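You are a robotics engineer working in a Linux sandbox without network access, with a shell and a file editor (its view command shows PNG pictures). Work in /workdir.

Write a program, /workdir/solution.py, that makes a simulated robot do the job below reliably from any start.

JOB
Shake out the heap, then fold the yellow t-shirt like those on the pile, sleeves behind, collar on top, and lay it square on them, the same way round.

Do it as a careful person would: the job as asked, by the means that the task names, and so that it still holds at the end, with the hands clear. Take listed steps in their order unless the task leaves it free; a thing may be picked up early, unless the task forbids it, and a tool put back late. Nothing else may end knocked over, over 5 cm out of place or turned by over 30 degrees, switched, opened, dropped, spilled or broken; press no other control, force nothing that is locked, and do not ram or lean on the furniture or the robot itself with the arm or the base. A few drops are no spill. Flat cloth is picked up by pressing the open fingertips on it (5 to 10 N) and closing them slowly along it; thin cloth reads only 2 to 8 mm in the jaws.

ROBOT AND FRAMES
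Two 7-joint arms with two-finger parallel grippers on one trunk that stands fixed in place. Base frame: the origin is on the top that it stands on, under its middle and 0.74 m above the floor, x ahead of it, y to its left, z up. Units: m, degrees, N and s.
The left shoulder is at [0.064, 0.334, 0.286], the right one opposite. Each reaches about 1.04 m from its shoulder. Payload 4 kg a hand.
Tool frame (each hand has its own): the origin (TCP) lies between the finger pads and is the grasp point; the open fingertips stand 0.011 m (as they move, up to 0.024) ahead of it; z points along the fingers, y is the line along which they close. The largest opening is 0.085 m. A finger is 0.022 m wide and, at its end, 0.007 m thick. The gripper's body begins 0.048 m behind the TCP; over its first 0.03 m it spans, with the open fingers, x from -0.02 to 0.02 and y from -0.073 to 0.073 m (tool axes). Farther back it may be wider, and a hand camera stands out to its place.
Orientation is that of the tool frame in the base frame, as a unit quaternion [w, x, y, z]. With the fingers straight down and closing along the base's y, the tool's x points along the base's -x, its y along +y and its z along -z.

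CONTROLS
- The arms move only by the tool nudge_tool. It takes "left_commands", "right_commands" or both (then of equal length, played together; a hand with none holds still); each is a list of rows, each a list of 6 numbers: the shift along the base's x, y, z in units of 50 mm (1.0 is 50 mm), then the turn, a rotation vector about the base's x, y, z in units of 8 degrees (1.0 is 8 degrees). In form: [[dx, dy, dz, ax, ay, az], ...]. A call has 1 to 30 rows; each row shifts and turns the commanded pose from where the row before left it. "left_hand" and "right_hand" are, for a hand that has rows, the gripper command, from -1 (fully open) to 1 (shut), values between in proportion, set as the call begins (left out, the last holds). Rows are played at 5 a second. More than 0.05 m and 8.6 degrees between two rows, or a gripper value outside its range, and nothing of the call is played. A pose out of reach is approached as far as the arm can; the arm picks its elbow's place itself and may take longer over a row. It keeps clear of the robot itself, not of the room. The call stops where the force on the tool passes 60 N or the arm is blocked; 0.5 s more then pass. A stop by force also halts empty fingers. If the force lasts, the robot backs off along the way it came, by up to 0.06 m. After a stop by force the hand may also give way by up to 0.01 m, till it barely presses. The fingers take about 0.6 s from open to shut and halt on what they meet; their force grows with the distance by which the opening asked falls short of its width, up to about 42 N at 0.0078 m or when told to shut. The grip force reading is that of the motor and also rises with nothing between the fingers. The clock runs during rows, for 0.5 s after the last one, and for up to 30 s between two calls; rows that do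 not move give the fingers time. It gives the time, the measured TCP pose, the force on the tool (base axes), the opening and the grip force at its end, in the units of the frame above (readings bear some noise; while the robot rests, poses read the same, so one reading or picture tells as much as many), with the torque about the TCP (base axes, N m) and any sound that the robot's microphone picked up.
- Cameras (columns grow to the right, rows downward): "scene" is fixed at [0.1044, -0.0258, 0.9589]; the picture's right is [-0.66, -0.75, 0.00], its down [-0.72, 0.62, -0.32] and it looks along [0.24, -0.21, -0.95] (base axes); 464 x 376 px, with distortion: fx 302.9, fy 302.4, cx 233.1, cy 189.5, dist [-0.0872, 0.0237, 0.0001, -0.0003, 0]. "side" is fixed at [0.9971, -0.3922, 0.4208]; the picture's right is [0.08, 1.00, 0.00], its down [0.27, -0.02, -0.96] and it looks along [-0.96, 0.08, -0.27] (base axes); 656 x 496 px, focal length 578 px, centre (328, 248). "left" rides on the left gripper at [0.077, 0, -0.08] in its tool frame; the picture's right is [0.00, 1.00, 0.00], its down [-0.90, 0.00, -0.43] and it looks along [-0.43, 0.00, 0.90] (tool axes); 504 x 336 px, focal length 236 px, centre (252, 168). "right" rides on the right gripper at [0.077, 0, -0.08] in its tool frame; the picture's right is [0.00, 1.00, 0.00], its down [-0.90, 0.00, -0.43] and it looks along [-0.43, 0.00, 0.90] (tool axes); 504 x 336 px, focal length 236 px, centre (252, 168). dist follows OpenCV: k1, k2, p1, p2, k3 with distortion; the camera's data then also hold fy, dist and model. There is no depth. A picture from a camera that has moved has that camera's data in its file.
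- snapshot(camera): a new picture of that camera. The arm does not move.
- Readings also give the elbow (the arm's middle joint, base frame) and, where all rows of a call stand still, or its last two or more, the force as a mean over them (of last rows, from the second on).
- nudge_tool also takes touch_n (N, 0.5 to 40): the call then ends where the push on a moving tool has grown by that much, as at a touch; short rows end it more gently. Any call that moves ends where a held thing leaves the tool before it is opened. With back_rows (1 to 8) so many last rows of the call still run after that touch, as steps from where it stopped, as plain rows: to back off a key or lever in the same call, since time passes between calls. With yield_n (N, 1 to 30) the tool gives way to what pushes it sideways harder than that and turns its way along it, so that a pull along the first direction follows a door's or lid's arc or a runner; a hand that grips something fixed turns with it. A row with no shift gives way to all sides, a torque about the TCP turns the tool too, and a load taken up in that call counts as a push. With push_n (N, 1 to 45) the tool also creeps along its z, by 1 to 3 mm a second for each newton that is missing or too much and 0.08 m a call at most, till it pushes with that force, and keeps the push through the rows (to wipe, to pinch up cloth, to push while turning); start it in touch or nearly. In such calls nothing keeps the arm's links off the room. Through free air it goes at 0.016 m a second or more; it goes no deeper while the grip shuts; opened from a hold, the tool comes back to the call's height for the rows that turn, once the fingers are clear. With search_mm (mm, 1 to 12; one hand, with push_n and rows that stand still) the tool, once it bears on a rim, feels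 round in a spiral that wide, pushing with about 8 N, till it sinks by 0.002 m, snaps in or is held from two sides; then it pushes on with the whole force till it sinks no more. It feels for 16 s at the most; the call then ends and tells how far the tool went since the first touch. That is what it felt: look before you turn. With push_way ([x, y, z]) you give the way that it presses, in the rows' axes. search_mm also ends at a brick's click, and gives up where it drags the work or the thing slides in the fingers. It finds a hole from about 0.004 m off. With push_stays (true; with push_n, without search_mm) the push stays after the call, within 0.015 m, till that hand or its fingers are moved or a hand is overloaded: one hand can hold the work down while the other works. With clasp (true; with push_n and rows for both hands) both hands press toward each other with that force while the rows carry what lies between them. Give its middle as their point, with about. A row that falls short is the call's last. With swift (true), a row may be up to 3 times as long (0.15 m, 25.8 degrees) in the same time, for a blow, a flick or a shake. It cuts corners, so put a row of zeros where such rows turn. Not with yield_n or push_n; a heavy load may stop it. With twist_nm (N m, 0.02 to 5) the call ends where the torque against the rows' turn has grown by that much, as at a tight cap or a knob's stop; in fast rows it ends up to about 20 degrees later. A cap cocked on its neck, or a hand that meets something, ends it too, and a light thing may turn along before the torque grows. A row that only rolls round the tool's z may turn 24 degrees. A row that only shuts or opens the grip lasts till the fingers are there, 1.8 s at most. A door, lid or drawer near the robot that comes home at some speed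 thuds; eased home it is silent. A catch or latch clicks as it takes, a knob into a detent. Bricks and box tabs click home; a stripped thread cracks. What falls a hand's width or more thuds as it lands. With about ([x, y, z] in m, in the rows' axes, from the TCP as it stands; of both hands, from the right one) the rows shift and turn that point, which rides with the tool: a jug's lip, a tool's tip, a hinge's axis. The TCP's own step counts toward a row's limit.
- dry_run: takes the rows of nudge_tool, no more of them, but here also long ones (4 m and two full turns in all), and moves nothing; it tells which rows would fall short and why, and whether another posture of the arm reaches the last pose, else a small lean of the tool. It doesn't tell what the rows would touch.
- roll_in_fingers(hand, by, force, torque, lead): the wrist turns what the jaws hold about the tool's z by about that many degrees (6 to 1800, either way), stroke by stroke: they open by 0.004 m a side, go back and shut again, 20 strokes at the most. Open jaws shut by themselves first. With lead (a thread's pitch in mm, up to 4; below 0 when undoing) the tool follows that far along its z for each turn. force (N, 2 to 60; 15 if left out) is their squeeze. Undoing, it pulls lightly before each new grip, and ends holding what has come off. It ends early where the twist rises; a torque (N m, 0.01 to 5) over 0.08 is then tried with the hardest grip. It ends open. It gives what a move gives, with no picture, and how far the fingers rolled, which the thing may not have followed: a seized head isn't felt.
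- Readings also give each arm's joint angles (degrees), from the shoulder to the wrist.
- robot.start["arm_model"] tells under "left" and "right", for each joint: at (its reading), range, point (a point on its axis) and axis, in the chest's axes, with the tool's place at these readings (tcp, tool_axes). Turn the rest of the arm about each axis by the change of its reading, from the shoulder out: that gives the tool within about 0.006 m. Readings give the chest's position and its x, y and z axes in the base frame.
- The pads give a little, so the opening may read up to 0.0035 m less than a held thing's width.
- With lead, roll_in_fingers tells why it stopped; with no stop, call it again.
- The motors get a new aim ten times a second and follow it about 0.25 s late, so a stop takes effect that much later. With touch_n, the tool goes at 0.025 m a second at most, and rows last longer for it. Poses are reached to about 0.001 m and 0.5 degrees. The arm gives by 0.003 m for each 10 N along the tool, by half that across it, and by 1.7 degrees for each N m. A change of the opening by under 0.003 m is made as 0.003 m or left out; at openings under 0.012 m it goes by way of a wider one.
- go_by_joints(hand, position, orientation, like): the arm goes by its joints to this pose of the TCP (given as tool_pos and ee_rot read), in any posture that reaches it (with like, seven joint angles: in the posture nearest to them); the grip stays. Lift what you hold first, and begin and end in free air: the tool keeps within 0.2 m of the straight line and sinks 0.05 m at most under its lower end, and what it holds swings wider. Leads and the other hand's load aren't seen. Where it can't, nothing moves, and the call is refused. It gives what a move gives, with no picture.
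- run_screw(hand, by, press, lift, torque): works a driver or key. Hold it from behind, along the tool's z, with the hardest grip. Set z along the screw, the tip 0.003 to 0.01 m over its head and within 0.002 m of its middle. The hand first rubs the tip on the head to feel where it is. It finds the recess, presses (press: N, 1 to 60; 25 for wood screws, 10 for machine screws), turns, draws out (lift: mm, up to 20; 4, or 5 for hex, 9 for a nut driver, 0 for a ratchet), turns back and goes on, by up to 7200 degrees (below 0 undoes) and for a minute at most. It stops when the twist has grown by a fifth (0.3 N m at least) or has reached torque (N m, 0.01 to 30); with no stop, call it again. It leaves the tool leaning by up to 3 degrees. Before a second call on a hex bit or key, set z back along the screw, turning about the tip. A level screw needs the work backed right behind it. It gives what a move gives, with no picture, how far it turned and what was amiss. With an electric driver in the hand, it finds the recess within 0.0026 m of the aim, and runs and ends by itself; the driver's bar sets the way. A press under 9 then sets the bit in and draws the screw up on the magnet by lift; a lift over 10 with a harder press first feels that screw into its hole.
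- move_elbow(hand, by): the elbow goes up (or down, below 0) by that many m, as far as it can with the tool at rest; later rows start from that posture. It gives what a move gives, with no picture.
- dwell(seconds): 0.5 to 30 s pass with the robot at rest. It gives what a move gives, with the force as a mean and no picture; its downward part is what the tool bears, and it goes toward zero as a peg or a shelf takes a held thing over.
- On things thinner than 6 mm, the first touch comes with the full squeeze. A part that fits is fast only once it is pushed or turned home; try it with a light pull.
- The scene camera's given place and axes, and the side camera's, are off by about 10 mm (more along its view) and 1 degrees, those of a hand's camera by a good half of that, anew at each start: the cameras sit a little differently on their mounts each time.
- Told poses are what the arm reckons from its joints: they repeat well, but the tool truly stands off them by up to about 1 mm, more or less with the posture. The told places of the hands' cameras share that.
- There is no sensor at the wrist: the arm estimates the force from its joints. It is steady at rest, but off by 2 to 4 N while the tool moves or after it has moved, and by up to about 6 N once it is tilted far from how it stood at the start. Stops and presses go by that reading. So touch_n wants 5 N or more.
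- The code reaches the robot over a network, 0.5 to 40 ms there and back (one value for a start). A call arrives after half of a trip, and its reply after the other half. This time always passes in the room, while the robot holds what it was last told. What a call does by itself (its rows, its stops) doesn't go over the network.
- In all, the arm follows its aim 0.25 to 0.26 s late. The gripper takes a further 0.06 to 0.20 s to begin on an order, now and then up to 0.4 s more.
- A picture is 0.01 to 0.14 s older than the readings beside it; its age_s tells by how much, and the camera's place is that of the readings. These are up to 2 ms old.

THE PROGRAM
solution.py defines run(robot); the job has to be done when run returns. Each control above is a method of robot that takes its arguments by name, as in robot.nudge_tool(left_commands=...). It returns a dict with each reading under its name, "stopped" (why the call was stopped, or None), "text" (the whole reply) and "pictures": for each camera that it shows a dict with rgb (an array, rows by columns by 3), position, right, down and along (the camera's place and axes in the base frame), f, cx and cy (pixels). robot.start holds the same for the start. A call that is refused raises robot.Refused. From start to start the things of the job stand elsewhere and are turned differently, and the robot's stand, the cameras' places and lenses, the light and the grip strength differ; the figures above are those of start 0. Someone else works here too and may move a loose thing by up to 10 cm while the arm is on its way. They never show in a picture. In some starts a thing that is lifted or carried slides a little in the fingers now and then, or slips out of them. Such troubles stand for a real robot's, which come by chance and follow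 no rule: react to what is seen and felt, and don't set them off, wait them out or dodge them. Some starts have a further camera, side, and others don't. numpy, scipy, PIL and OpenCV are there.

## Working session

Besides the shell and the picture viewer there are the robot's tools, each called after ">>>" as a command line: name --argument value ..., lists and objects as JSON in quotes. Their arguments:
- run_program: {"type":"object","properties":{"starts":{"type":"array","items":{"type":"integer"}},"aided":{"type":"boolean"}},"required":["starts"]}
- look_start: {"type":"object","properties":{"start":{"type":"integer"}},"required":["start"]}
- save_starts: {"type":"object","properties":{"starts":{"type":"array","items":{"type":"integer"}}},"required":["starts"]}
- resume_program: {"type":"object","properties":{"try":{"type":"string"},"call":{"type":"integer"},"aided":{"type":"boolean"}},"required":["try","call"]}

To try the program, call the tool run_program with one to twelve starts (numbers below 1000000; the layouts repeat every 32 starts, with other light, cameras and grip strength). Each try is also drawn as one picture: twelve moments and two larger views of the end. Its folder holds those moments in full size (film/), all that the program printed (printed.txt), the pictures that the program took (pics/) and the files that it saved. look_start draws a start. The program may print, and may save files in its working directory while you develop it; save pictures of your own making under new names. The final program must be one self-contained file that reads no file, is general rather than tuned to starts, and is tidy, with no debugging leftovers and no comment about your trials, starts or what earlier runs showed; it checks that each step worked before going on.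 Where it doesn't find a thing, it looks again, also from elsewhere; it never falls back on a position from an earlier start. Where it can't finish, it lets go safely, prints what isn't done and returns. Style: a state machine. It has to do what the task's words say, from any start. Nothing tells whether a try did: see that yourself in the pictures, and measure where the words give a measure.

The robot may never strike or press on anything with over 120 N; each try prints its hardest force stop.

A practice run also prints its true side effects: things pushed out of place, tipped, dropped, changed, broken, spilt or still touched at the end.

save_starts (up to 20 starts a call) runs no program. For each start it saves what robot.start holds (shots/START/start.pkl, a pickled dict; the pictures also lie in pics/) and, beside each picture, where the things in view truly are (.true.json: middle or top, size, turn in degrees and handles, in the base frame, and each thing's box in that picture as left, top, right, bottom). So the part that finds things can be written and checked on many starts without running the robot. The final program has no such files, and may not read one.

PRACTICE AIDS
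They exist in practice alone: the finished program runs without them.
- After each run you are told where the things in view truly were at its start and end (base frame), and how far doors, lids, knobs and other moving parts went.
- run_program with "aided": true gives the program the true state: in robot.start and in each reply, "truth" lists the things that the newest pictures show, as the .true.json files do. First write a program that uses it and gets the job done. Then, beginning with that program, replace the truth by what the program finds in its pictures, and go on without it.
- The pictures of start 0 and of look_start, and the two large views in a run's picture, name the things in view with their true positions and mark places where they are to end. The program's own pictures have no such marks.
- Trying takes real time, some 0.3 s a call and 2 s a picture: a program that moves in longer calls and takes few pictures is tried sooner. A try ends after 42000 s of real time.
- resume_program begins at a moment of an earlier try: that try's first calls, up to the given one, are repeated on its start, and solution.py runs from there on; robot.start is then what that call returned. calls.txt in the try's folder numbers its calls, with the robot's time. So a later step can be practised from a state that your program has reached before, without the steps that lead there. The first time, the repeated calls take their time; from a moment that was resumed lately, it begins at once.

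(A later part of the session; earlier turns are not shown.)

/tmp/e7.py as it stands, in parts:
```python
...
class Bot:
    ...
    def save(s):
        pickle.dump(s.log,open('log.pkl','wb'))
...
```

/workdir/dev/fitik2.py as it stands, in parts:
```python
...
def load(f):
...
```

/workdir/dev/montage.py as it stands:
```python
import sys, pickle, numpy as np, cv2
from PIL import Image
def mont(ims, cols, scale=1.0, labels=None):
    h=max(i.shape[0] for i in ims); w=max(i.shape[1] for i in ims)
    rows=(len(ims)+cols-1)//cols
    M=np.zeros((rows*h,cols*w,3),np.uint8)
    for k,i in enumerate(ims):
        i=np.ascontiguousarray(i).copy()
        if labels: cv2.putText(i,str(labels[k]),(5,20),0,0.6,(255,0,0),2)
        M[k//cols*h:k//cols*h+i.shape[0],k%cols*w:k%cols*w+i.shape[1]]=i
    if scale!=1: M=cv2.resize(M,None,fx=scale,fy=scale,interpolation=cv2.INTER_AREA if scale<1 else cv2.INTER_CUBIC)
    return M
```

View /workdir/view/a.png

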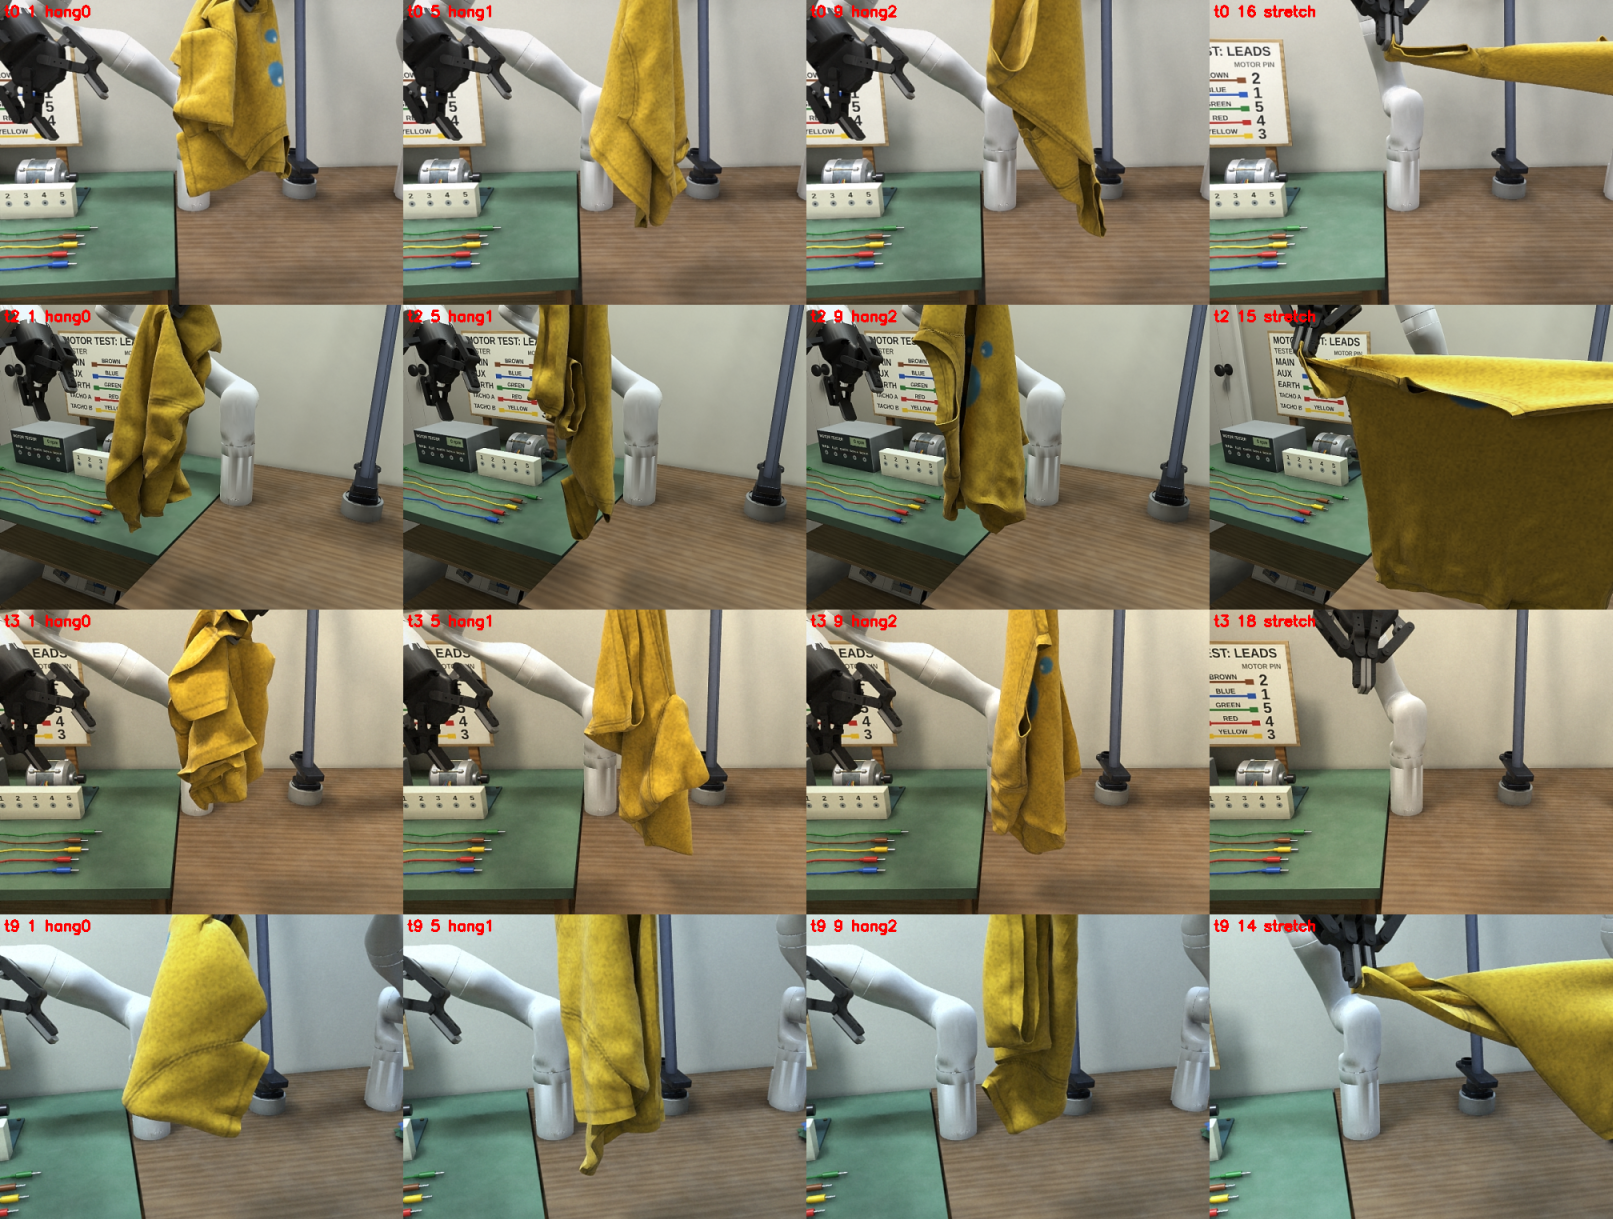

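View /workdir/view/b.png

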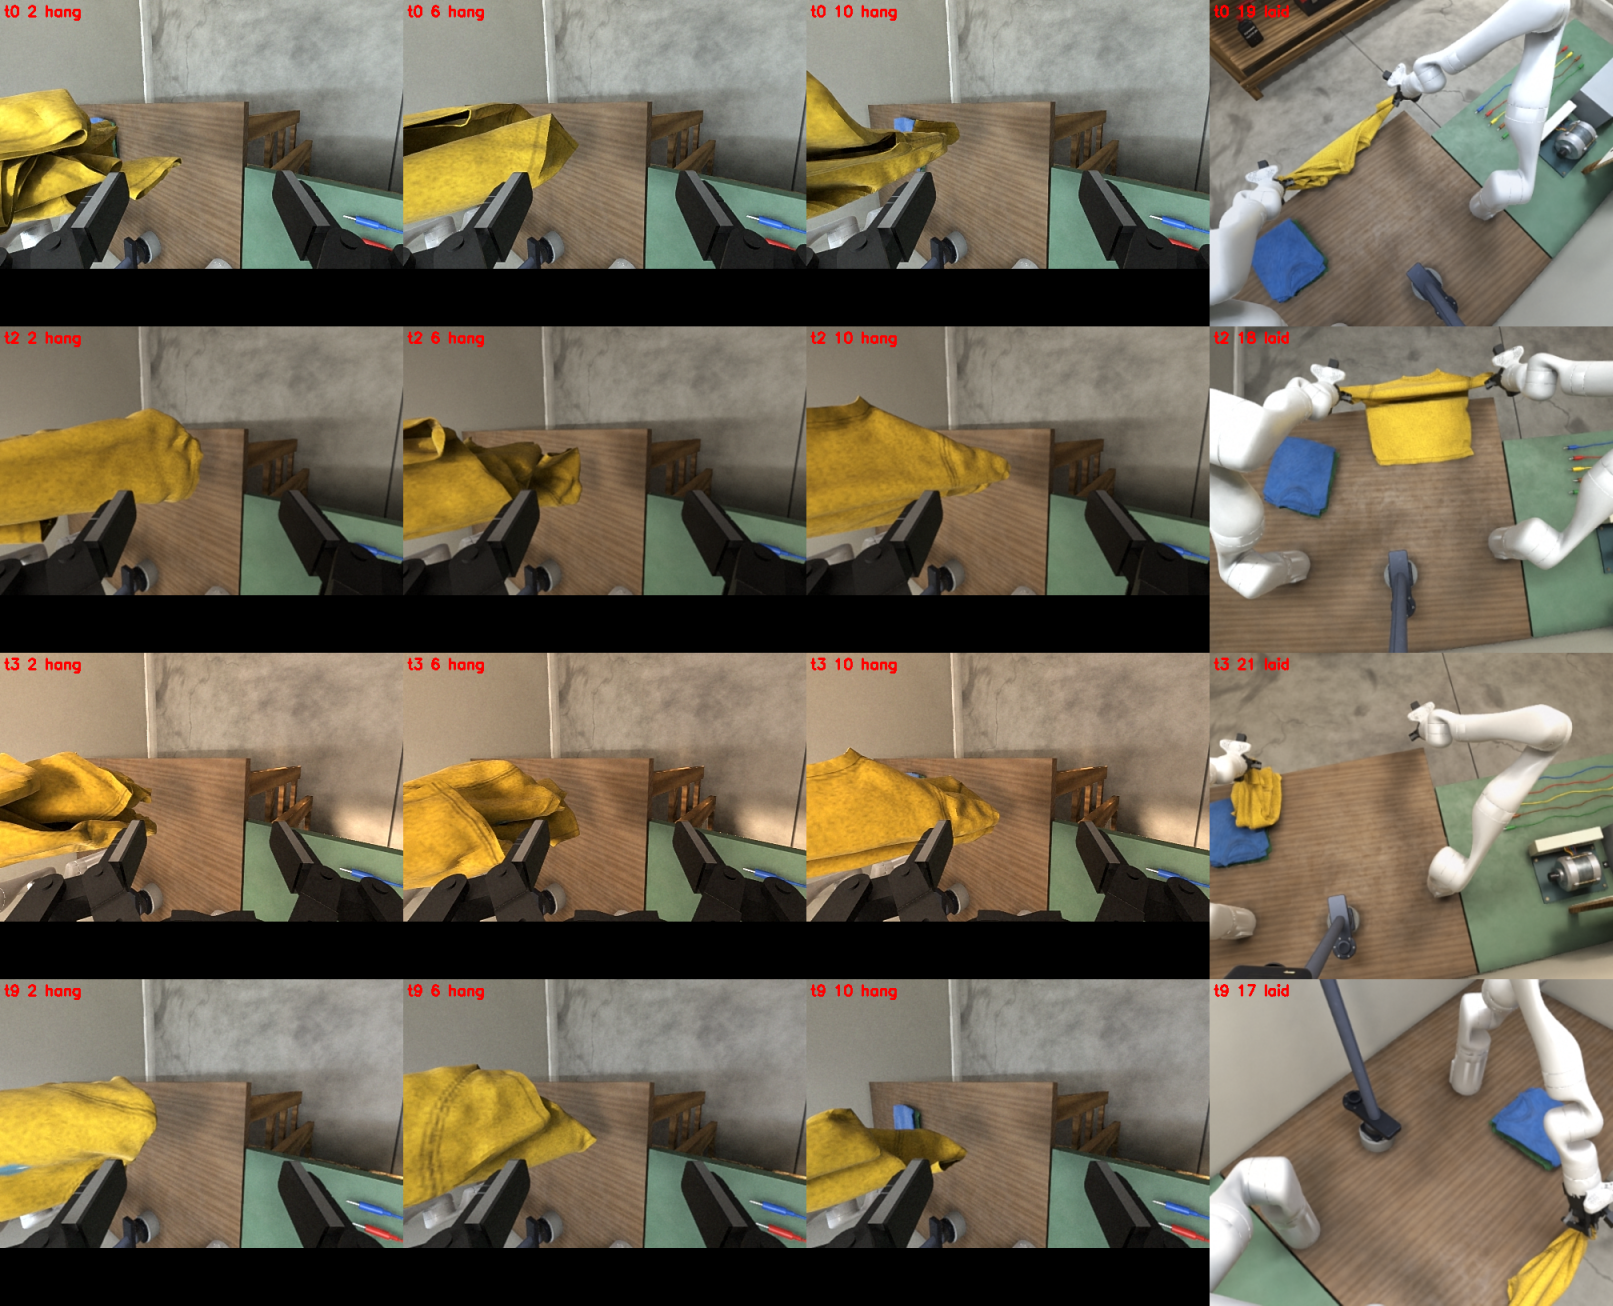

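```bash
cd /workdir; cat runs/009_start2/log.txt | cut -c1-330 | head -168 | grep -v "^      [lr] .* 0.0853"; python3 dev/ort.py 3 900 0.05 0.65 -0.42 0.2 009_start2:9,17,22
```

```text
STAGE 0
1 move t 60.2 real 109 stop None
      l [0.243, 0.087, 0.082] [-10.0, -20.0, 1.0] 0.0027 [2.3, -4.7, 0.0] [52, 32, 16, 118, -26, 50, -8]
      r [0.24, -0.407, 0.079] [10.0, -20.0, -1.0] 0.0048 [1.9, 2.8, -1.2] [-56, 42, -60, 132, 44, 57, -28]
2 snap side tips
      truth [[0.52, -0.318, 0.009], [0.488, 0.024, 0.008], [0.258, 0.087, 0.052], [0.229, -0.409, 0.064]] [0.258, -0.178, 0.006] 0.64 0.085
3 grip t 61.8 real 159 stop None
      l [0.242, 0.087, 0.082] [-10.0, -20.0, 1.0] 0.0296 [3.0, -0.2, 0.2] [52, 32, 16, 119, -26, 50, -8]
      r [0.241, -0.407, 0.079] [10.0, -20.0, -1.0] 0.0296 [1.4, -1.8, -1.1] [-56, 43, -60, 132, 44, 57, -28]
4 clear t 63.1 real 173 stop None
      l [0.262, 0.088, 0.2] [-10.0, -20.0, 1.0] 0.0296 [2.0, 0.1, -1.1] [53, 21, 19, 107, -18, 72, -16]
      r [0.26, -0.408, 0.2] [10.0, -20.0, -1.0] 0.0296 [0.0, -1.4, -1.7] [-68, 30, -76, 119, 27, 77, -13]
STAGE 1
5 snap side tips
      truth [[0.494, -0.322, 0.008], [0.51, 0.024, 0.007], [0.232, 0.101, 0.031], [0.151, -0.331, 0.003]] [0.27, -0.123, 0.006] 0.69 0.046
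6 hover t 65.8 real 183 stop None
      l [0.499, 0.014, 0.084] [133.0, -0.0, 0.0] 0.0367 [0.0, 1.9, 0.0] [70, 63, 72, 85, -61, 77, -125]
      r [0.485, -0.312, 0.083] [-138.0, -0.0, 0.0] 0.0357 [0.1, 0.2, -0.8] [29, 38, 40, 109, -34, 46, -109]
7 elbow t 68.7 real 190 stop None
      l [0.499, 0.015, 0.084] [132.0, -0.0, 0.0] 0.0367 [2.1, 3.5, -1.4] [40, 44, 9, 84, -8, 52, -162]
      r [0.485, -0.312, 0.083] [-138.0, -0.0, 0.0] 0.0357 [0.0, 0.3, -0.7] [29, 38, 40, 109, -34, 46, -108]
8 elbow t 70.0 real 194 stop None
      l [0.499, 0.015, 0.084] [132.0, -0.0, 0.0] 0.0367 [2.0, 3.4, -1.7] [41, 44, 9, 84, -8, 53, -162]
      r [0.485, -0.312, 0.083] [-138.0, -0.0, 0.0] 0.0357 [1.4, -1.4, -1.7] [17, 34, 22, 109, -19, 41, -122]
9 snap left hover
      truth [[0.494, -0.322, 0.008], [0.51, 0.024, 0.007], [0.232, 0.101, 0.031], [0.151, -0.331, 0.003]] [0.27, -0.123, 0.006] 0.69 0.046
10 snap right hover
      truth [[0.494, -0.322, 0.008], [0.51, 0.024, 0.007], [0.232, 0.101, 0.031], [0.151, -0.331, 0.003]] [0.27, -0.123, 0.006] 0.69 0.046
11 approach t 71.2 real 209 stop None
      l [0.5, 0.015, 0.027] [132.0, 0.0, 0.0] 0.0367 [0.3, 1.2, 0.0] [40, 49, 8, 86, -9, 45, -161]
      r [0.484, -0.312, 0.027] [-137.0, -0.0, -0.0] 0.0357 [0.2, -1.1, -0.1] [15, 41, 19, 111, -23, 32, -119]
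12 press t 72.5 real 239 stop None
      l [0.5, 0.002, 0.023] [132.0, 0.0, -0.0] 0.0353 [-1.6, 1.0, 2.5] [41, 50, 8, 85, -10, 45, -162]
      r [0.485, -0.3, 0.024] [-137.0, -0.0, -0.0] 0.0363 [-1.0, -2.1, 4.8] [17, 41, 19, 111, -23, 32, -120]
13 grip t 74.6 real 297 stop None
      l [0.499, 0.0, 0.026] [132.0, 0.0, -1.0] 0.0036 [-0.9, 1.7, 7.0] [41, 50, 8, 85, -10, 45, -162]
      r [0.485, -0.298, 0.026] [-137.0, 0.0, 0.0] 0.0023 [0.3, -1.3, 6.4] [17, 41, 18, 111, -23, 32, -120]
14 snap left pinched
      truth [[0.489, -0.296, 0.007], [0.5, 0.001, 0.008], [0.235, 0.104, 0.032], [0.15, -0.333, 0.003]] [0.272, -0.125, 0.006] 0.69 0.045
15 snap right pinched
      truth [[0.489, -0.296, 0.007], [0.5, 0.001, 0.008], [0.235, 0.104, 0.032], [0.15, -0.333, 0.003]] [0.272, -0.125, 0.006] 0.69 0.045
16 move t 76.5 real 361 stop None
      l [0.514, 0.006, 0.515] [84.0, 35.0, -3.0] 0.0032 [-1.0, 0.2, -1.3] [53, 15, 8, 61, 21, 77, -130]
      r [0.482, -0.303, 0.516] [-96.0, 35.0, -4.0] 0.0023 [2.4, 0.7, -2.8] [34, -9, 18, 86, 16, 70, -112]
17 snap side hemhold
      truth [[0.494, -0.299, 0.501], [0.525, 0.005, 0.502], [0.575, 0.004, 0.128], [0.573, -0.301, 0.131]] [0.525, -0.131, 0.051] 0.11 0.512
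18 move t 80.7 real 493 stop None
      l [0.189, 0.034, 0.038] [39.0, -33.0, 3.0] 0.0032 [2.3, -1.2, 0.9] [31, 48, -22, 109, -8, 50, -83]
      r [0.158, -0.264, 0.039] [-51.0, -33.0, 4.0] 0.0023 [1.0, -1.8, -0.6] [11, 39, 1, 140, -17, 34, -44]
19 snap side draped
      truth [[0.145, -0.259, 0.025], [0.18, 0.034, 0.023], [0.538, 0.074, 0.024], [0.478, -0.344, 0.019]] [0.57, -0.162, -0.035] 0.91 0.041
20 snap left draped
      truth [[0.145, -0.259, 0.025], [0.18, 0.033, 0.023], [0.538, 0.074, 0.024], [0.478, -0.344, 0.019]] [0.569, -0.162, -0.035] 0.91 0.041
21 grip t 82.6 real 545 stop None
      l [0.189, 0.034, 0.038] [39.0, -33.0, 3.0] 0.0239 [2.2, -1.2, 0.9] [31, 48, -22, 109, -8, 50, -83]
      r [0.157, -0.264, 0.039] [-51.0, -33.0, 4.0] 0.0244 [1.6, -1.0, -0.3] [11, 39, 1, 140, -17, 34, -44]
22 clear t 83.5 real 565 stop None
      l [0.163, 0.066, 0.04] [39.0, -36.0, 4.0] 0.0239 [3.9, -2.1, -0.2] [28, 48, -24, 115, -8, 47, -81]
      r [0.133, -0.284, 0.042] [-51.0, -34.0, 4.0] 0.0244 [0.9, -1.6, -1.2] [8, 40, 2, 144, -15, 32, -41]
STAGE 2
23 move t 87.2 real 594 stop None
      l [0.36, 0.3, 0.3] [0.0, 0.0, 0.0] 0.0239 [-0.2, 0.4, -1.6] [-14, 1, -20, 107, 0, 72, -6]
24 snap right flat
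      truth [[0.119, -0.265, 0.016], [0.16, 0.038, 0.016], [0.538, 0.074, 0.024], [0.478, -0.344, 0.019]] [0.567, -0.162, -0.035] 0.93 0.031
25 snap side flat
      truth [[0.119, -0.265, 0.016], [0.16, 0.038, 0.016], [0.538, 0.074, 0.024], [0.478, -0.344, 0.019]] [0.567, -0.162, -0.035] 0.93 0.031
edges [ 0.133 -0.104] -5.7 len 0.448 [[-0.171, 0.166], [-0.177, 0.174], [-0.175, 0.178], [-0.178, 0.176], [-0.176, 0.176], [-0.177, 0.174], [-0.178, 0.176], [-0.199, 0.197], [-0.219, 0.225], [-0.228, 0.239], [-0.212, 0.23], [-0.129, -0.109]]
left 0.17122390340206242 0.23985999705724642 0.37664811251075386
26 hover t 90.2 real 605 stop None
      l [0.185, 0.06, 0.083] [-6.0, -15.0, 1.0] 0.0359 [2.4, -1.2, -0.8] [30, 32, -32, 123, 7, 39, -59]
      r [0.532, 0.091, 0.085] [-6.0, 0.0, -0.0] 0.0363 [0.7, 0.5, -2.4] [38, 56, -8, 59, 8, 66, -52]
27 snap left hover
      truth [[0.119, -0.265, 0.016], [0.16, 0.038, 0.016], [0.538, 0.074, 0.024], [0.478, -0.344, 0.019]] [0.567, -0.162, -0.035] 0.93 0.031
28 snap right hover
      truth [[0.119, -0.265, 0.016], [0.16, 0.038, 0.016], [0.538, 0.074, 0.024], [0.478, -0.344, 0.019]] [0.567, -0.162, -0.035] 0.93 0.031
29 approach t 91.3 real 624 stop None
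      l [0.185, 0.06, 0.029] [-6.0, -15.0, 1.0] 0.0359 [2.4, -0.1, 0.2] [34, 40, -27, 125, 10, 29, -61]
      r [0.532, 0.091, 0.027] [-6.0, -0.0, 0.0] 0.0363 [1.5, 1.2, -0.1] [38, 60, -8, 61, 8, 60, -52]
30 press t 92.4 real 656 stop None
      l [0.183, 0.06, 0.026] [-6.0, -15.0, 1.0] 0.0363 [1.5, -0.5, 7.3] [34, 40, -27, 126, 11, 28, -61]
      r [0.532, 0.092, 0.026] [-6.0, -0.0, -0.0] 0.0367 [-0.4, -0.1, 6.5] [38, 60, -8, 61, 8, 60, -52]
31 grip t 93.5 real 692 stop None
      l [0.183, 0.059, 0.027] [-6.0, -15.0, 1.0] 0.0021 [0.5, -1.6, 7.7] [34, 40, -27, 125, 11, 28, -61]
      r [0.533, 0.092, 0.028] [-6.0, 0.0, -0.0] 0.0021 [-0.5, -1.1, 7.4] [38, 60, -8, 61, 8, 60, -52]
32 snap left pinched
      truth [[0.119, -0.251, 0.017], [0.159, 0.056, 0.016], [0.542, 0.091, 0.003], [0.474, -0.336, 0.019]] [0.57, -0.153, -0.033] 0.93 0.032
33 snap right pinched
      truth [[0.119, -0.251, 0.017], [0.159, 0.056, 0.016], [0.542, 0.091, 0.003], [0.474, -0.336, 0.019]] [0.57, -0.153, -0.033] 0.93 0.032
34 move t 96.5 real 788 stop None
      l [0.174, -0.035, 0.032] [-6.0, -12.0, 36.0] 0.0021 [0.8, -1.3, -0.5] [65, 60, -14, 78, 10, 82, -76]
      r [0.507, -0.137, 0.028] [-5.0, 3.0, 35.0] 0.0021 [1.7, 1.0, -2.1] [-25, 57, -42, 109, -1, 19, -4]
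35 snap side fold
      truth [[0.118, -0.252, 0.017], [0.153, -0.025, 0.006], [0.517, -0.123, 0.007], [0.474, -0.336, 0.019]] [0.569, -0.153, -0.033] 0.77 0.032
36 snap left fold
      truth [[0.118, -0.252, 0.017], [0.153, -0.025, 0.006], [0.517, -0.123, 0.007], [0.474, -0.336, 0.019]] [0.569, -0.153, -0.033] 0.77 0.032
37 grip t 97.4 real 817 stop None
      l [0.174, -0.035, 0.033] [-6.0, -12.0, 36.0] 0.0239 [0.5, -0.5, 1.6] [65, 60, -14, 78, 10, 82, -76]
      r [0.507, -0.137, 0.029] [-5.0, 3.0, 35.0] 0.0244 [1.9, 0.5, -1.1] [-26, 57, -43, 109, -1, 19, -4]
38 clear t 98.7 real 848 stop None
      l [0.171, -0.066, 0.139] [-6.0, -11.0, 36.0] 0.0239 [0.3, -2.2, -0.1] [66, 53, -15, 68, 8, 97, -76]
      r [0.505, -0.167, 0.14] [-6.0, 4.0, 35.0] 0.0239 [2.2, -0.8, -3.7] [-34, 44, -50, 107, -4, 33, -7]
STAGE 3
39 move t 102.0 real 866 stop None
      l [0.36, 0.3, 0.299] [0.0, -0.0, 0.0] 0.0239 [0.0, 2.2, -1.6] [12, 0, 7, 108, 0, 72, -6]
40 elbow t 102.8 real 868 stop None
      l [0.36, 0.3, 0.299] [0.0, -0.0, 0.0] 0.0239 [0.1, 2.3, -1.6] [12, 0, 7, 108, 0, 72, -6]
41 snap right left
      truth [[0.118, -0.252, 0.017], [0.153, -0.029, 0.006], [0.515, -0.115, 0.014], [0.474, -0.336, 0.019]] [0.566, -0.156, -0.035] 0.76 0.032
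42 snap side left
      truth [[0.118, -0.252, 0.017], [0.153, -0.029, 0.006], [0.515, -0.115, 0.014], [0.474, -0.336, 0.019]] [0.566, -0.156, -0.035] 0.76 0.032
edges [ 0.129 -0.12 ] -6.6 len 0.45 [[-0.142, 0.144], [-0.148, 0.147], [-0.147, 0.149], [-0.149, 0.148], [-0.148, 0.148], [-0.149, 0.147], [-0.149, 0.15], [-0.17, 0.15], [-0.19, 0.149], [-0.199, 0.149], [-0.185, 0.146], [-0.104, -0.059]]
right 0.22521405087391516 0.3732053296400542 [ 0.13326261 -0.09197061] -7.008788666276654
43 hover t 104.8 real 875 stop None
      l [0.36, 0.3, 0.299] [0.0, 0.0, 0.0] 0.0239 [0.1, 2.4, -1.9] [12, 0, 7, 108, 0, 72, -6]
      r [0.476, -0.356, 0.083] [-7.0, -0.0, 0.0] 0.0357 [0.5, -0.9, -2.1] [-30, 39, -39, 109, 34, 45, -35]
44 elbow t 106.7 real 881 stop None
      l [0.36, 0.3, 0.299] [0.0, -0.0, 0.0] 0.0239 [0.0, 2.4, -2.0] [12, 0, 7, 108, 0, 72, -6]
      r [0.476, -0.356, 0.084] [-7.0, 0.0, -0.0] 0.0357 [0.2, -0.1, -1.1] [-6, 32, -4, 110, 4, 38, -6]
45 snap right hover
      truth [[0.118, -0.252, 0.017], [0.153, -0.029, 0.006], [0.515, -0.115, 0.014], [0.474, -0.336, 0.019]] [0.566, -0.156, -0.035] 0.76 0.032
46 approach t 107.6 real 895 stop None
      l [0.36, 0.3, 0.299] [0.0, 0.0, 0.0] 0.0239 [0.1, 2.4, -1.9] [12, 0, 7, 108, 0, 72, -6]
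      r [0.477, -0.356, 0.027] [-7.0, -0.0, 0.0] 0.0357 [0.3, 0.5, 0.6] [-6, 39, -3, 112, 4, 29, -7]
47 press t 108.8 real 928 stop None
      l [0.36, 0.3, 0.299] [0.0, -0.0, 0.0] 0.0239 [0.1, 2.4, -1.9] [12, 0, 7, 108, 0, 72, -6]
      r [0.477, -0.356, 0.026] [-7.0, 0.0, 0.0] 0.0359 [0.2, 0.9, 7.2] [-6, 40, -3, 112, 4, 29, -7]
48 grip t 109.9 real 960 stop None
      l [0.36, 0.3, 0.299] [0.0, -0.0, 0.0] 0.0239 [0.1, 2.4, -1.9] [12, 0, 7, 108, 0, 72, -6]
      r [0.479, -0.355, 0.028] [-7.0, 0.0, -0.0] 0.0036 [0.9, 0.6, 6.9] [-6, 39, -3, 112, 4, 29, -7]
49 snap right pinched
      truth [[0.118, -0.256, 0.017], [0.154, -0.028, 0.006], [0.515, -0.118, 0.013], [0.474, -0.353, 0.003]] [0.571, -0.161, -0.033] 0.77 0.026
50 move t 112.6 real 1043 stop None
      l [0.36, 0.3, 0.299] [0.0, -0.0, 0.0] 0.0239 [0.0, 2.8, -1.5] [12, 0, 7, 108, 0, 72, -6]
      r [0.499, -0.159, 0.039] [-7.0, -5.0, -34.0] 0.0036 [0.3, -1.5, 0.4] [44, 57, 15, 78, 14, 70, -49]
51 snap side fold
      truth [[0.12, -0.22, 0.006], [0.154, -0.028, 0.006], [0.515, -0.117, 0.013], [0.492, -0.172, 0.018]] [0.569, -0.16, -0.034] 0.62 0.036
52 grip t 113.7 real 1073 stop None
      l [0.36, 0.3, 0.299] [0.0, -0.0, 0.0] 0.0239 [0.0, 2.7, -1.5] [12, 0, 7, 108, 0, 72, -6]
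      r [0.499, -0.159, 0.04] [-7.0, -5.0, -34.0] 0.0244 [0.3, -1.5, 0.5] [44, 57, 15, 78, 14, 70, -49]
53 clear t 115.0 real 1084 stop None
      l [0.36, 0.3, 0.299] [0.0, -0.0, 0.0] 0.0239 [0.0, 2.7, -1.5] [12, 0, 7, 108, 0, 72, -6]
      r [0.505, -0.127, 0.141] [-7.0, -4.0, -35.0] 0.0244 [-0.6, -0.5, -0.4] [46, 52, 15, 69, 14, 85, -46]
54 move t 117.5 real 1090 stop None
      l [0.36, 0.301, 0.3] [0.0, -0.0, 0.0] 0.0239 [0.4, 1.0, -0.6] [12, 0, 6, 108, 0, 72, -5]
      r [0.301, -0.12, 0.499] [0.0, 11.0, -0.0] 0.0848 [1.0, -1.1, -1.8] [58, -3, 8, 75, 9, 100, -48]
55 snap right sleeve
      truth [[0.12, -0.221, 0.006], [0.154, -0.028, 0.006], [0.515, -0.117, 0.013], [0.492, -0.168, 0.012]] [0.569, -0.16, -0.034] 0.62 0.033
56 snap side sleeve
      truth [[0.12, -0.221, 0.006], [0.154, -0.028, 0.006], [0.515, -0.117, 0.013], [0.492, -0.168, 0.012]] [0.569, -0.16, -0.034] 0.62 0.033
edges [ 0.13  -0.106] -4.1 len 0.451 [[-0.132, 0.129], [-0.131, 0.132], [-0.128, 0.129], [-0.129, 0.128], [-0.126, 0.127], [-0.125, 0.125], [-0.124, 0.12], [-0.126, 0.119], [-0.128, 0.12], [-0.13, 0.117], [-0.133, 0.114], [-0.124, 0.101]]
corner -0.111683539627656 0.0025808676060875 [ 0.12  -0.221  0.006]
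57 hover t 120.5 real 1101 stop None
      l [0.36, 0.301, 0.3] [0.0, -0.0, 0.0] 0.0239 [0.0, 0.9, -0.8] [12, 0, 6, 108, 0, 72, -5]
      r [0.154, -0.236, 0.083] [-7.0, -27.0, 3.0] 0.0363 [1.4, -1.5, -1.7] [38, 27, 26, 143, -30, 43, 8]
58 snap right hover
      truth [[0.12, -0.221, 0.006], [0.154, -0.028, 0.006], [0.515, -0.117, 0.013], [0.492, -0.168, 0.012]] [0.569, -0.16, -0.034] 0.62 0.033
59 approach t 121.4 real 1113 stop None
      l [0.36, 0.301, 0.3] [0.0, 0.0, 0.0] 0.0239 [-0.1, 1.0, -0.8] [12, 0, 6, 108, 0, 72, -5]
      r [0.154, -0.236, 0.03] [-7.0, -27.0, 3.0] 0.0363 [-0.7, -1.4, 2.3] [31, 38, 18, 145, -42, 32, 20]
60 press t 122.5 real 1139 stop None
      l [0.36, 0.301, 0.3] [0.0, -0.0, 0.0] 0.0239 [-0.1, 1.0, -0.7] [12, 0, 6, 108, 0, 72, -5]
      r [0.154, -0.235, 0.029] [-7.0, -27.0, 3.0] 0.0367 [1.6, -1.4, 6.2] [31, 38, 17, 145, -42, 31, 21]
61 grip t 123.7 real 1169 stop None
      l [0.36, 0.301, 0.3] [0.0, -0.0, 0.0] 0.0239 [-0.1, 1.1, -0.9] [12, 0, 6, 108, 0, 72, -5]
      r [0.153, -0.235, 0.03] [-7.0, -27.0, 4.0] 0.0044 [0.5, -0.5, 6.7] [30, 38, 17, 145, -42, 31, 21]
```

View /workdir/view/a.png

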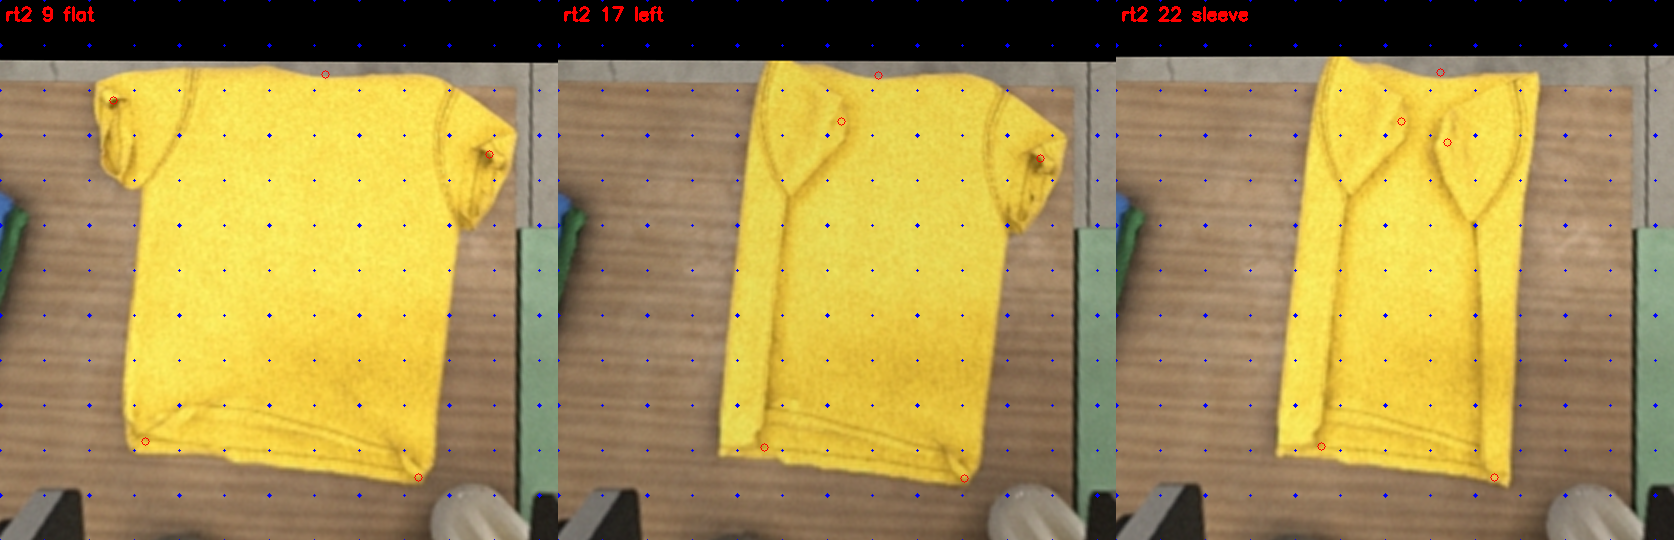

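```bash
cd /workdir; python3 - <<'E'
import json,glob,collections
seen=collections.defaultdict(list)
for f in sorted(glob.glob('shots/*/pics/*.true.json')):
    d=json.load(open(f))
    things=d if isinstance(d,list) else d.get('things',d)
    for t in things: seen[t['name']].append(t)
for k,v in seen.items(): print(k,len(v),{a:b for a,b in v[0].items() if a not in('name','box')})
E
ls shots/0 shots/0/pics; python3 - <<'E'
import sys; sys.path.insert(0,'/workdir/dev')
from montage import *
import glob
ims=[];lab=[]
for s in (0,1,2,3,6,9,10,12):
    for c in ('scene','side'):
        f=glob.glob(f'/workdir/shots/{s}/pics/*{c}.png')
        if f: im=np.array(Image.open(f[0]).convert('RGB')); ims.append(cv2.resize(im,(464,376))); lab.append(f'{s} {c}')
Image.fromarray(mont(ims,4,0.9,lab)).save('/workdir/view/a.png')
E
```

```text
yellow t-shirt 128 {'centre': [0.324, -0.142, 0.035], 'corners': [[0.422, -0.208, 0.01], [0.362, -0.057, 0.01], [0.215, -0.074, 0.004], [0.296, -0.242, 0.006]], 'top_z': 0.127, 'own_corners': [[0.243, -0.138, 0.002], [0.319, -0.119, 0.001], [0.341, -0.24, 0.001], [0.263, -0.069, 0.003]], 'lies_open': 0.17, 'neck': [0.415, -0.195, 0.002]}
blue plug 128 {'centre': [0.345, -0.614, 0.006], 'size': [0.013, 0.013, 0.058], 'yaw': 90.0, 'tilt': 90, 'foot_top_z': [0.0, 0.013]}
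red plug 128 {'centre': [0.307, -0.626, 0.006], 'size': [0.013, 0.013, 0.058], 'yaw': 90.0, 'tilt': 90, 'foot_top_z': [0.0, 0.013]}
yellow plug 124 {'centre': [0.269, -0.614, 0.006], 'size': [0.013, 0.013, 0.058], 'yaw': 90.0, 'tilt': 90, 'foot_top_z': [0.0, 0.013]}
brown plug 112 {'centre': [0.231, -0.626, 0.006], 'size': [0.013, 0.013, 0.058], 'yaw': 90.0, 'tilt': 90, 'foot_top_z': [0.0, 0.013]}
green plug 116 {'centre': [0.193, -0.602, 0.006], 'size': [0.013, 0.013, 0.058], 'yaw': 90.0, 'tilt': 90, 'foot_top_z': [0.0, 0.013]}
folded blue t-shirt 24 {'centre': [0.373, 0.204, 0.031], 'size': [0.215, 0.244, 0.021], 'yaw': 84.0, 'tilt': 0, 'foot_top_z': [0.021, 0.041]}
folded green t-shirt 12 {'centre': [0.284, 0.195, 0.01], 'size': [0.215, 0.244, 0.021], 'yaw': 95.0, 'tilt': 0, 'foot_top_z': [-0.002, 0.022]}
shots/0:
pics
start.pkl

shots/0/pics:
000_left.json
000_left.png
000_left.true.json
000_right.json
000_right.png
000_right.true.json
000_scene.json
000_scene.png
000_scene.true.json
000_side.json
000_side.png
000_side.true.json
```

View /workdir/view/a.png

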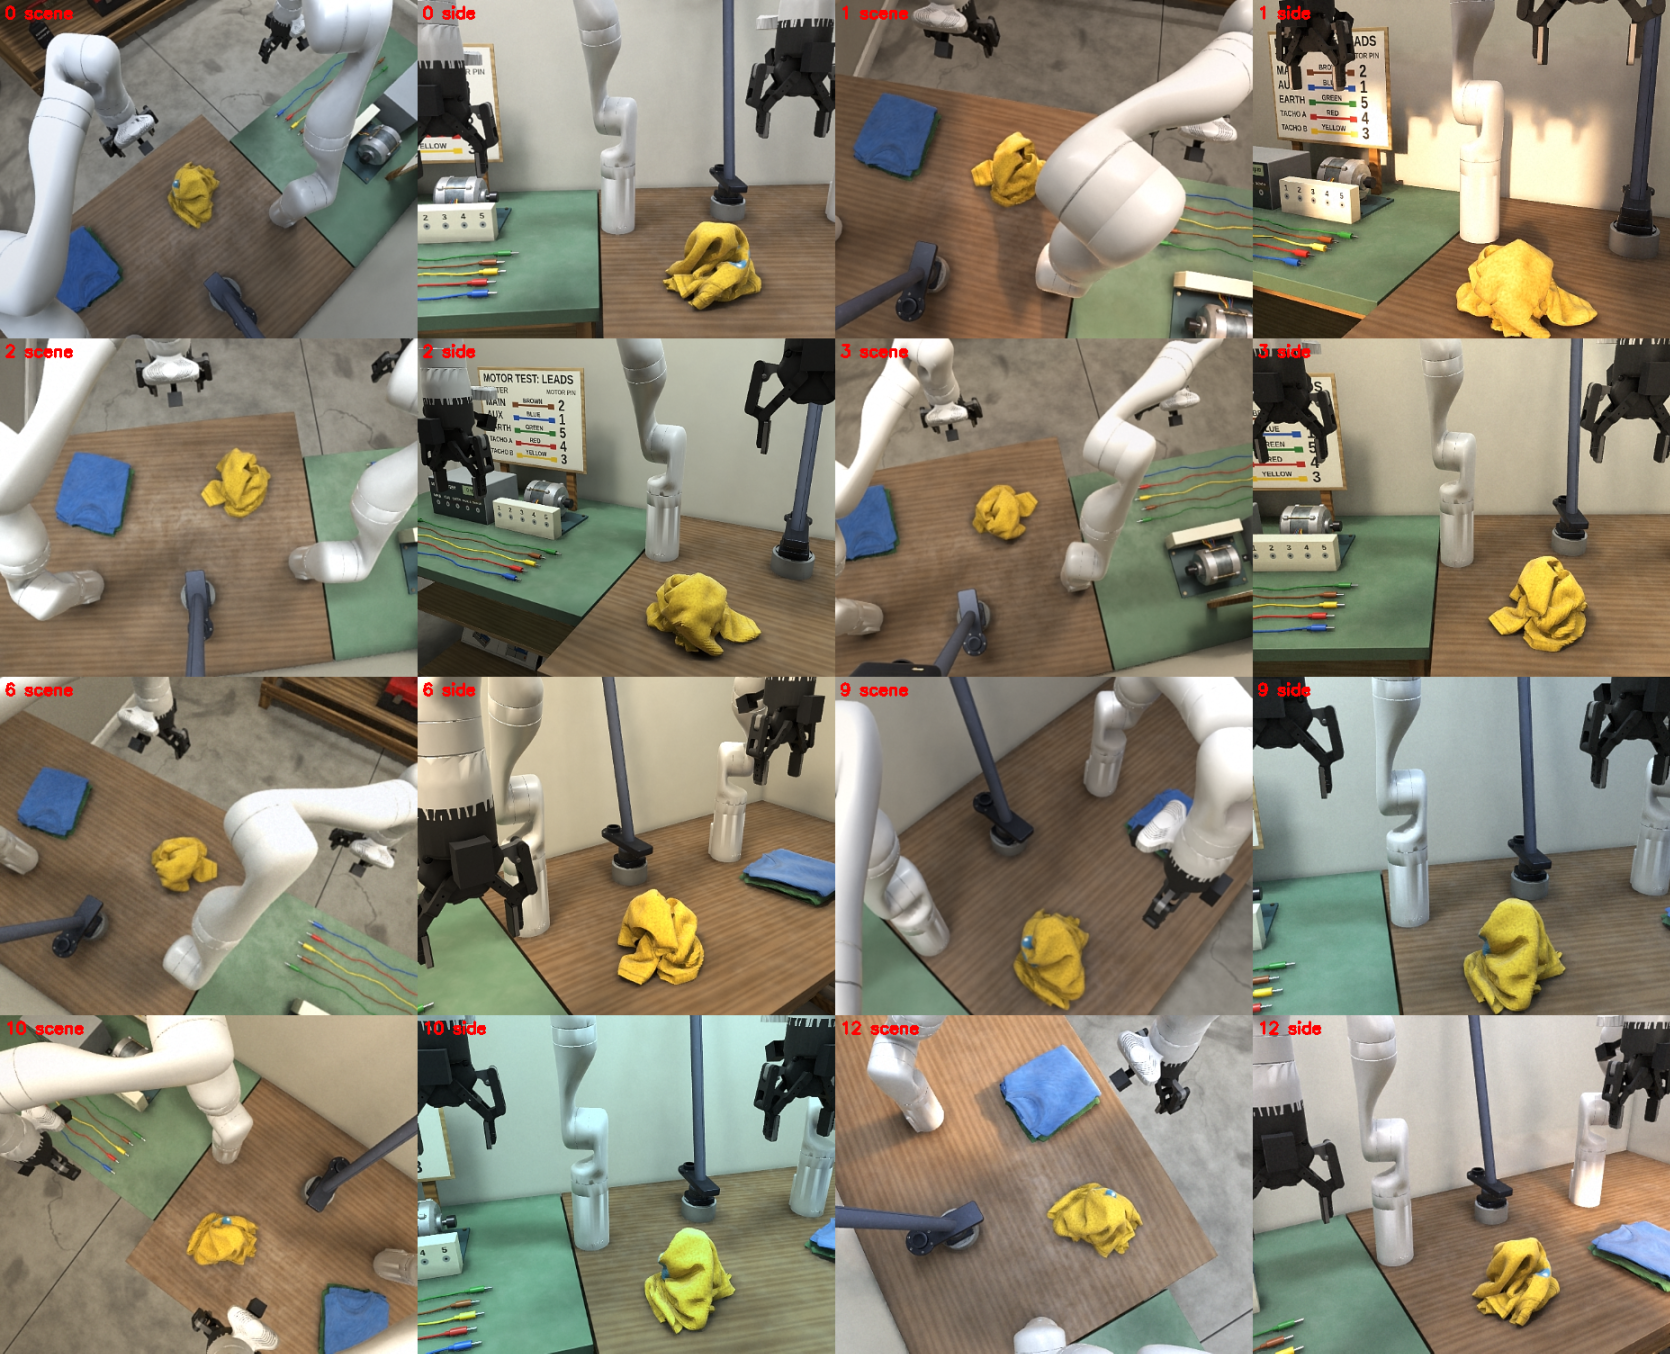

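```bash
cd /workdir; python3 - <<'E'
import sys,pickle; sys.path.insert(0,'/workdir/dev')
from montage import *
ims=[];lab=[]
def orth(pic,x0,x1,y0,y1,ppm):
    y,x=np.meshgrid(np.arange(y1,y0,-1/ppm),np.arange(x1,x0,-1/ppm))
    d=np.stack([x,y,0*x],-1)-pic['position']; w=np.maximum(d@pic['along'],1e-3)
    im=cv2.remap(pic['rgb'],(pic['cx']+pic['f']*(d@pic['right'])/w).astype(np.float32),(pic['cy']+pic['f']*(d@pic['down'])/w).astype(np.float32),cv2.INTER_LINEAR)
    px=lambda p:(int((y1-p[1])*ppm),int((x1-p[0])*ppm))
    cv2.polylines(im,[np.array([px(p) for p in((-0.25,-0.382),(0.55,-0.382),(0.55,0.65),(-0.25,0.65))])],True,(255,0,0),1)
    return im
for s in range(32):
    st=pickle.load(open(f'shots/{s}/start.pkl','rb'))
    if s<32: print(s,st['left_tool_pos'],st['right_tool_pos'],np.round(st['chest position'],3),list(st['pictures'])) if s%4==0 else 0
    ims.append(orth(st['pictures']['left'],0.3,0.7,-0.5,0.2,280)); lab.append(str(s))
Image.fromarray(mont(ims,8,1,lab)).save('/workdir/view/a.png')
ims=[];lab=[]
for s in (6,12,10,18):
    st=pickle.load(open(f'shots/{s}/start.pkl','rb')); ims.append(orth(st['pictures']['side'],-0.5,0.7,-0.5,1.0,260)); lab.append(str(s))
Image.fromarray(mont(ims,4,1,lab)).save('/workdir/view/b.png')
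E
python3 -c "
from PIL import Image
a=Image.open('/workdir/view/a.png');b=Image.open('/workdir/view/b.png');c=Image.new('RGB',(max(a.width,b.width),a.height+b.height));c.paste(a,(0,0));c.paste(b,(0,a.height));c.save('/workdir/view/a.png')"
```

```text
0 [0.4521, -0.0817, 0.3231] [0.4433, -0.6083, 0.2701] [-0.    -0.     0.286] ['scene', 'right', 'left', 'side']
4 [0.4539, -0.0754, 0.3495] [0.4372, -0.464, 0.298] [-0.     0.     0.286] ['scene', 'right', 'left', 'side']
8 [0.5362, -0.089, 0.2847] [0.3948, -0.4497, 0.29] [0.    0.    0.286] ['scene', 'right', 'left', 'side']
12 [0.4597, -0.0101, 0.3761] [0.3955, -0.5835, 0.2991] [-0.     0.     0.286] ['scene', 'right', 'left', 'side']
16 [0.3694, -0.0696, 0.3587] [0.3599, -0.5139, 0.3445] [ 0.    -0.     0.286] ['scene', 'right', 'left', 'side']
20 [0.4564, -0.0561, 0.3759] [0.448, -0.5207, 0.3103] [0.    0.    0.286] ['scene', 'right', 'left', 'side']
24 [0.4534, -0.0746, 0.3646] [0.414, -0.6283, 0.2869] [ 0.    -0.     0.286] ['scene', 'right', 'left', 'side']
28 [0.4596, -0.0009, 0.376] [0.4413, -0.5102, 0.3175] [ 0.    -0.     0.286] ['scene', 'right', 'left', 'side']
```

View /workdir/view/a.png

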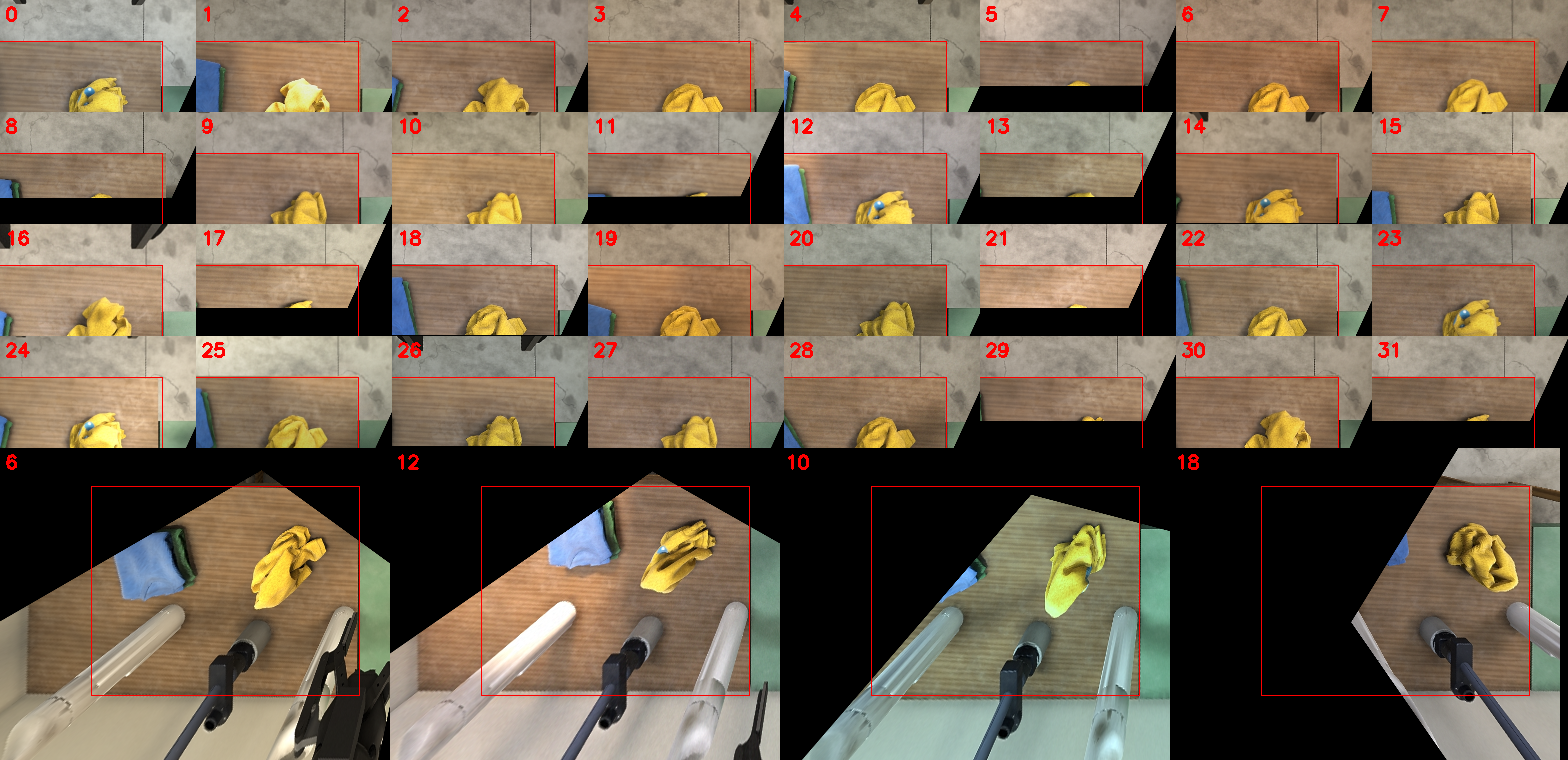

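```bash
cd /workdir; grep -h "stop " runs/00[4-9]*/log.txt | grep -v "stop None" | cut -c1-250 | sort | uniq | head -20; grep -h "#" runs/00[4-9]*/log.txt | sed 's/[0-9.]\+/N/g' | sort | uniq -c | sort -rn | cut -c1-330 | head -20; grep -A8 "^3[7-9] move" runs/006_start3/log.txt | cut -c1-200 | head -60
```

```text
37 move t 53.8 real 2327 stop None
      l [0.55, 0.081, 0.45] [-20.0, 30.0, -0.0] 0.0036 [-1.7, -2.3, -1.1] [57, 15, 29, 72, 8, 69, -12]
      r [0.55, -0.381, 0.451] [20.0, 30.0, 0.0] 0.0 [-0.3, -1.0, -2.3] [-70, 28, -98, 83, 40, 72, -5]
38 snap side stretch
      truth [[0.499, -0.026, 0.002], [0.591, 0.133, 0.068], [0.567, 0.073, 0.421], [0.474, 0.01, 0.003]] [0.602, 0.077, 0.197] 0.13 0.445
39 move t 54.5 real 2359 stop None
      l [0.549, 0.106, 0.45] [-20.0, 30.0, -0.0] 0.0036 [-0.6, -2.9, -0.4] [55, 12, 29, 75, 8, 67, -9]
      r [0.55, -0.381, 0.45] [20.0, 30.0, 0.0] 0.0 [-0.2, -1.0, -2.0] [-70, 28, -98, 83, 40, 72, -5]
40 snap side stretch
      truth [[0.508, -0.022, 0.002], [0.573, 0.157, 0.065], [0.566, 0.098, 0.421], [0.477, 0.012, 0.003]] [0.598, 0.102, 0.196] 0.14 0.445
41 move t 55.3 real 2389 stop None
      l [0.55, 0.13, 0.45] [-20.0, 30.0, -0.0] 0.0036 [-0.9, -1.5, -0.9] [54, 10, 30, 77, 8, 66, -7]
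      r [0.549, -0.381, 0.45] [20.0, 30.0, 0.0] 0.0 [-0.2, -1.0, -2.1] [-70, 28, -98, 83, 40, 72, -5]
42 snap side stretch
```

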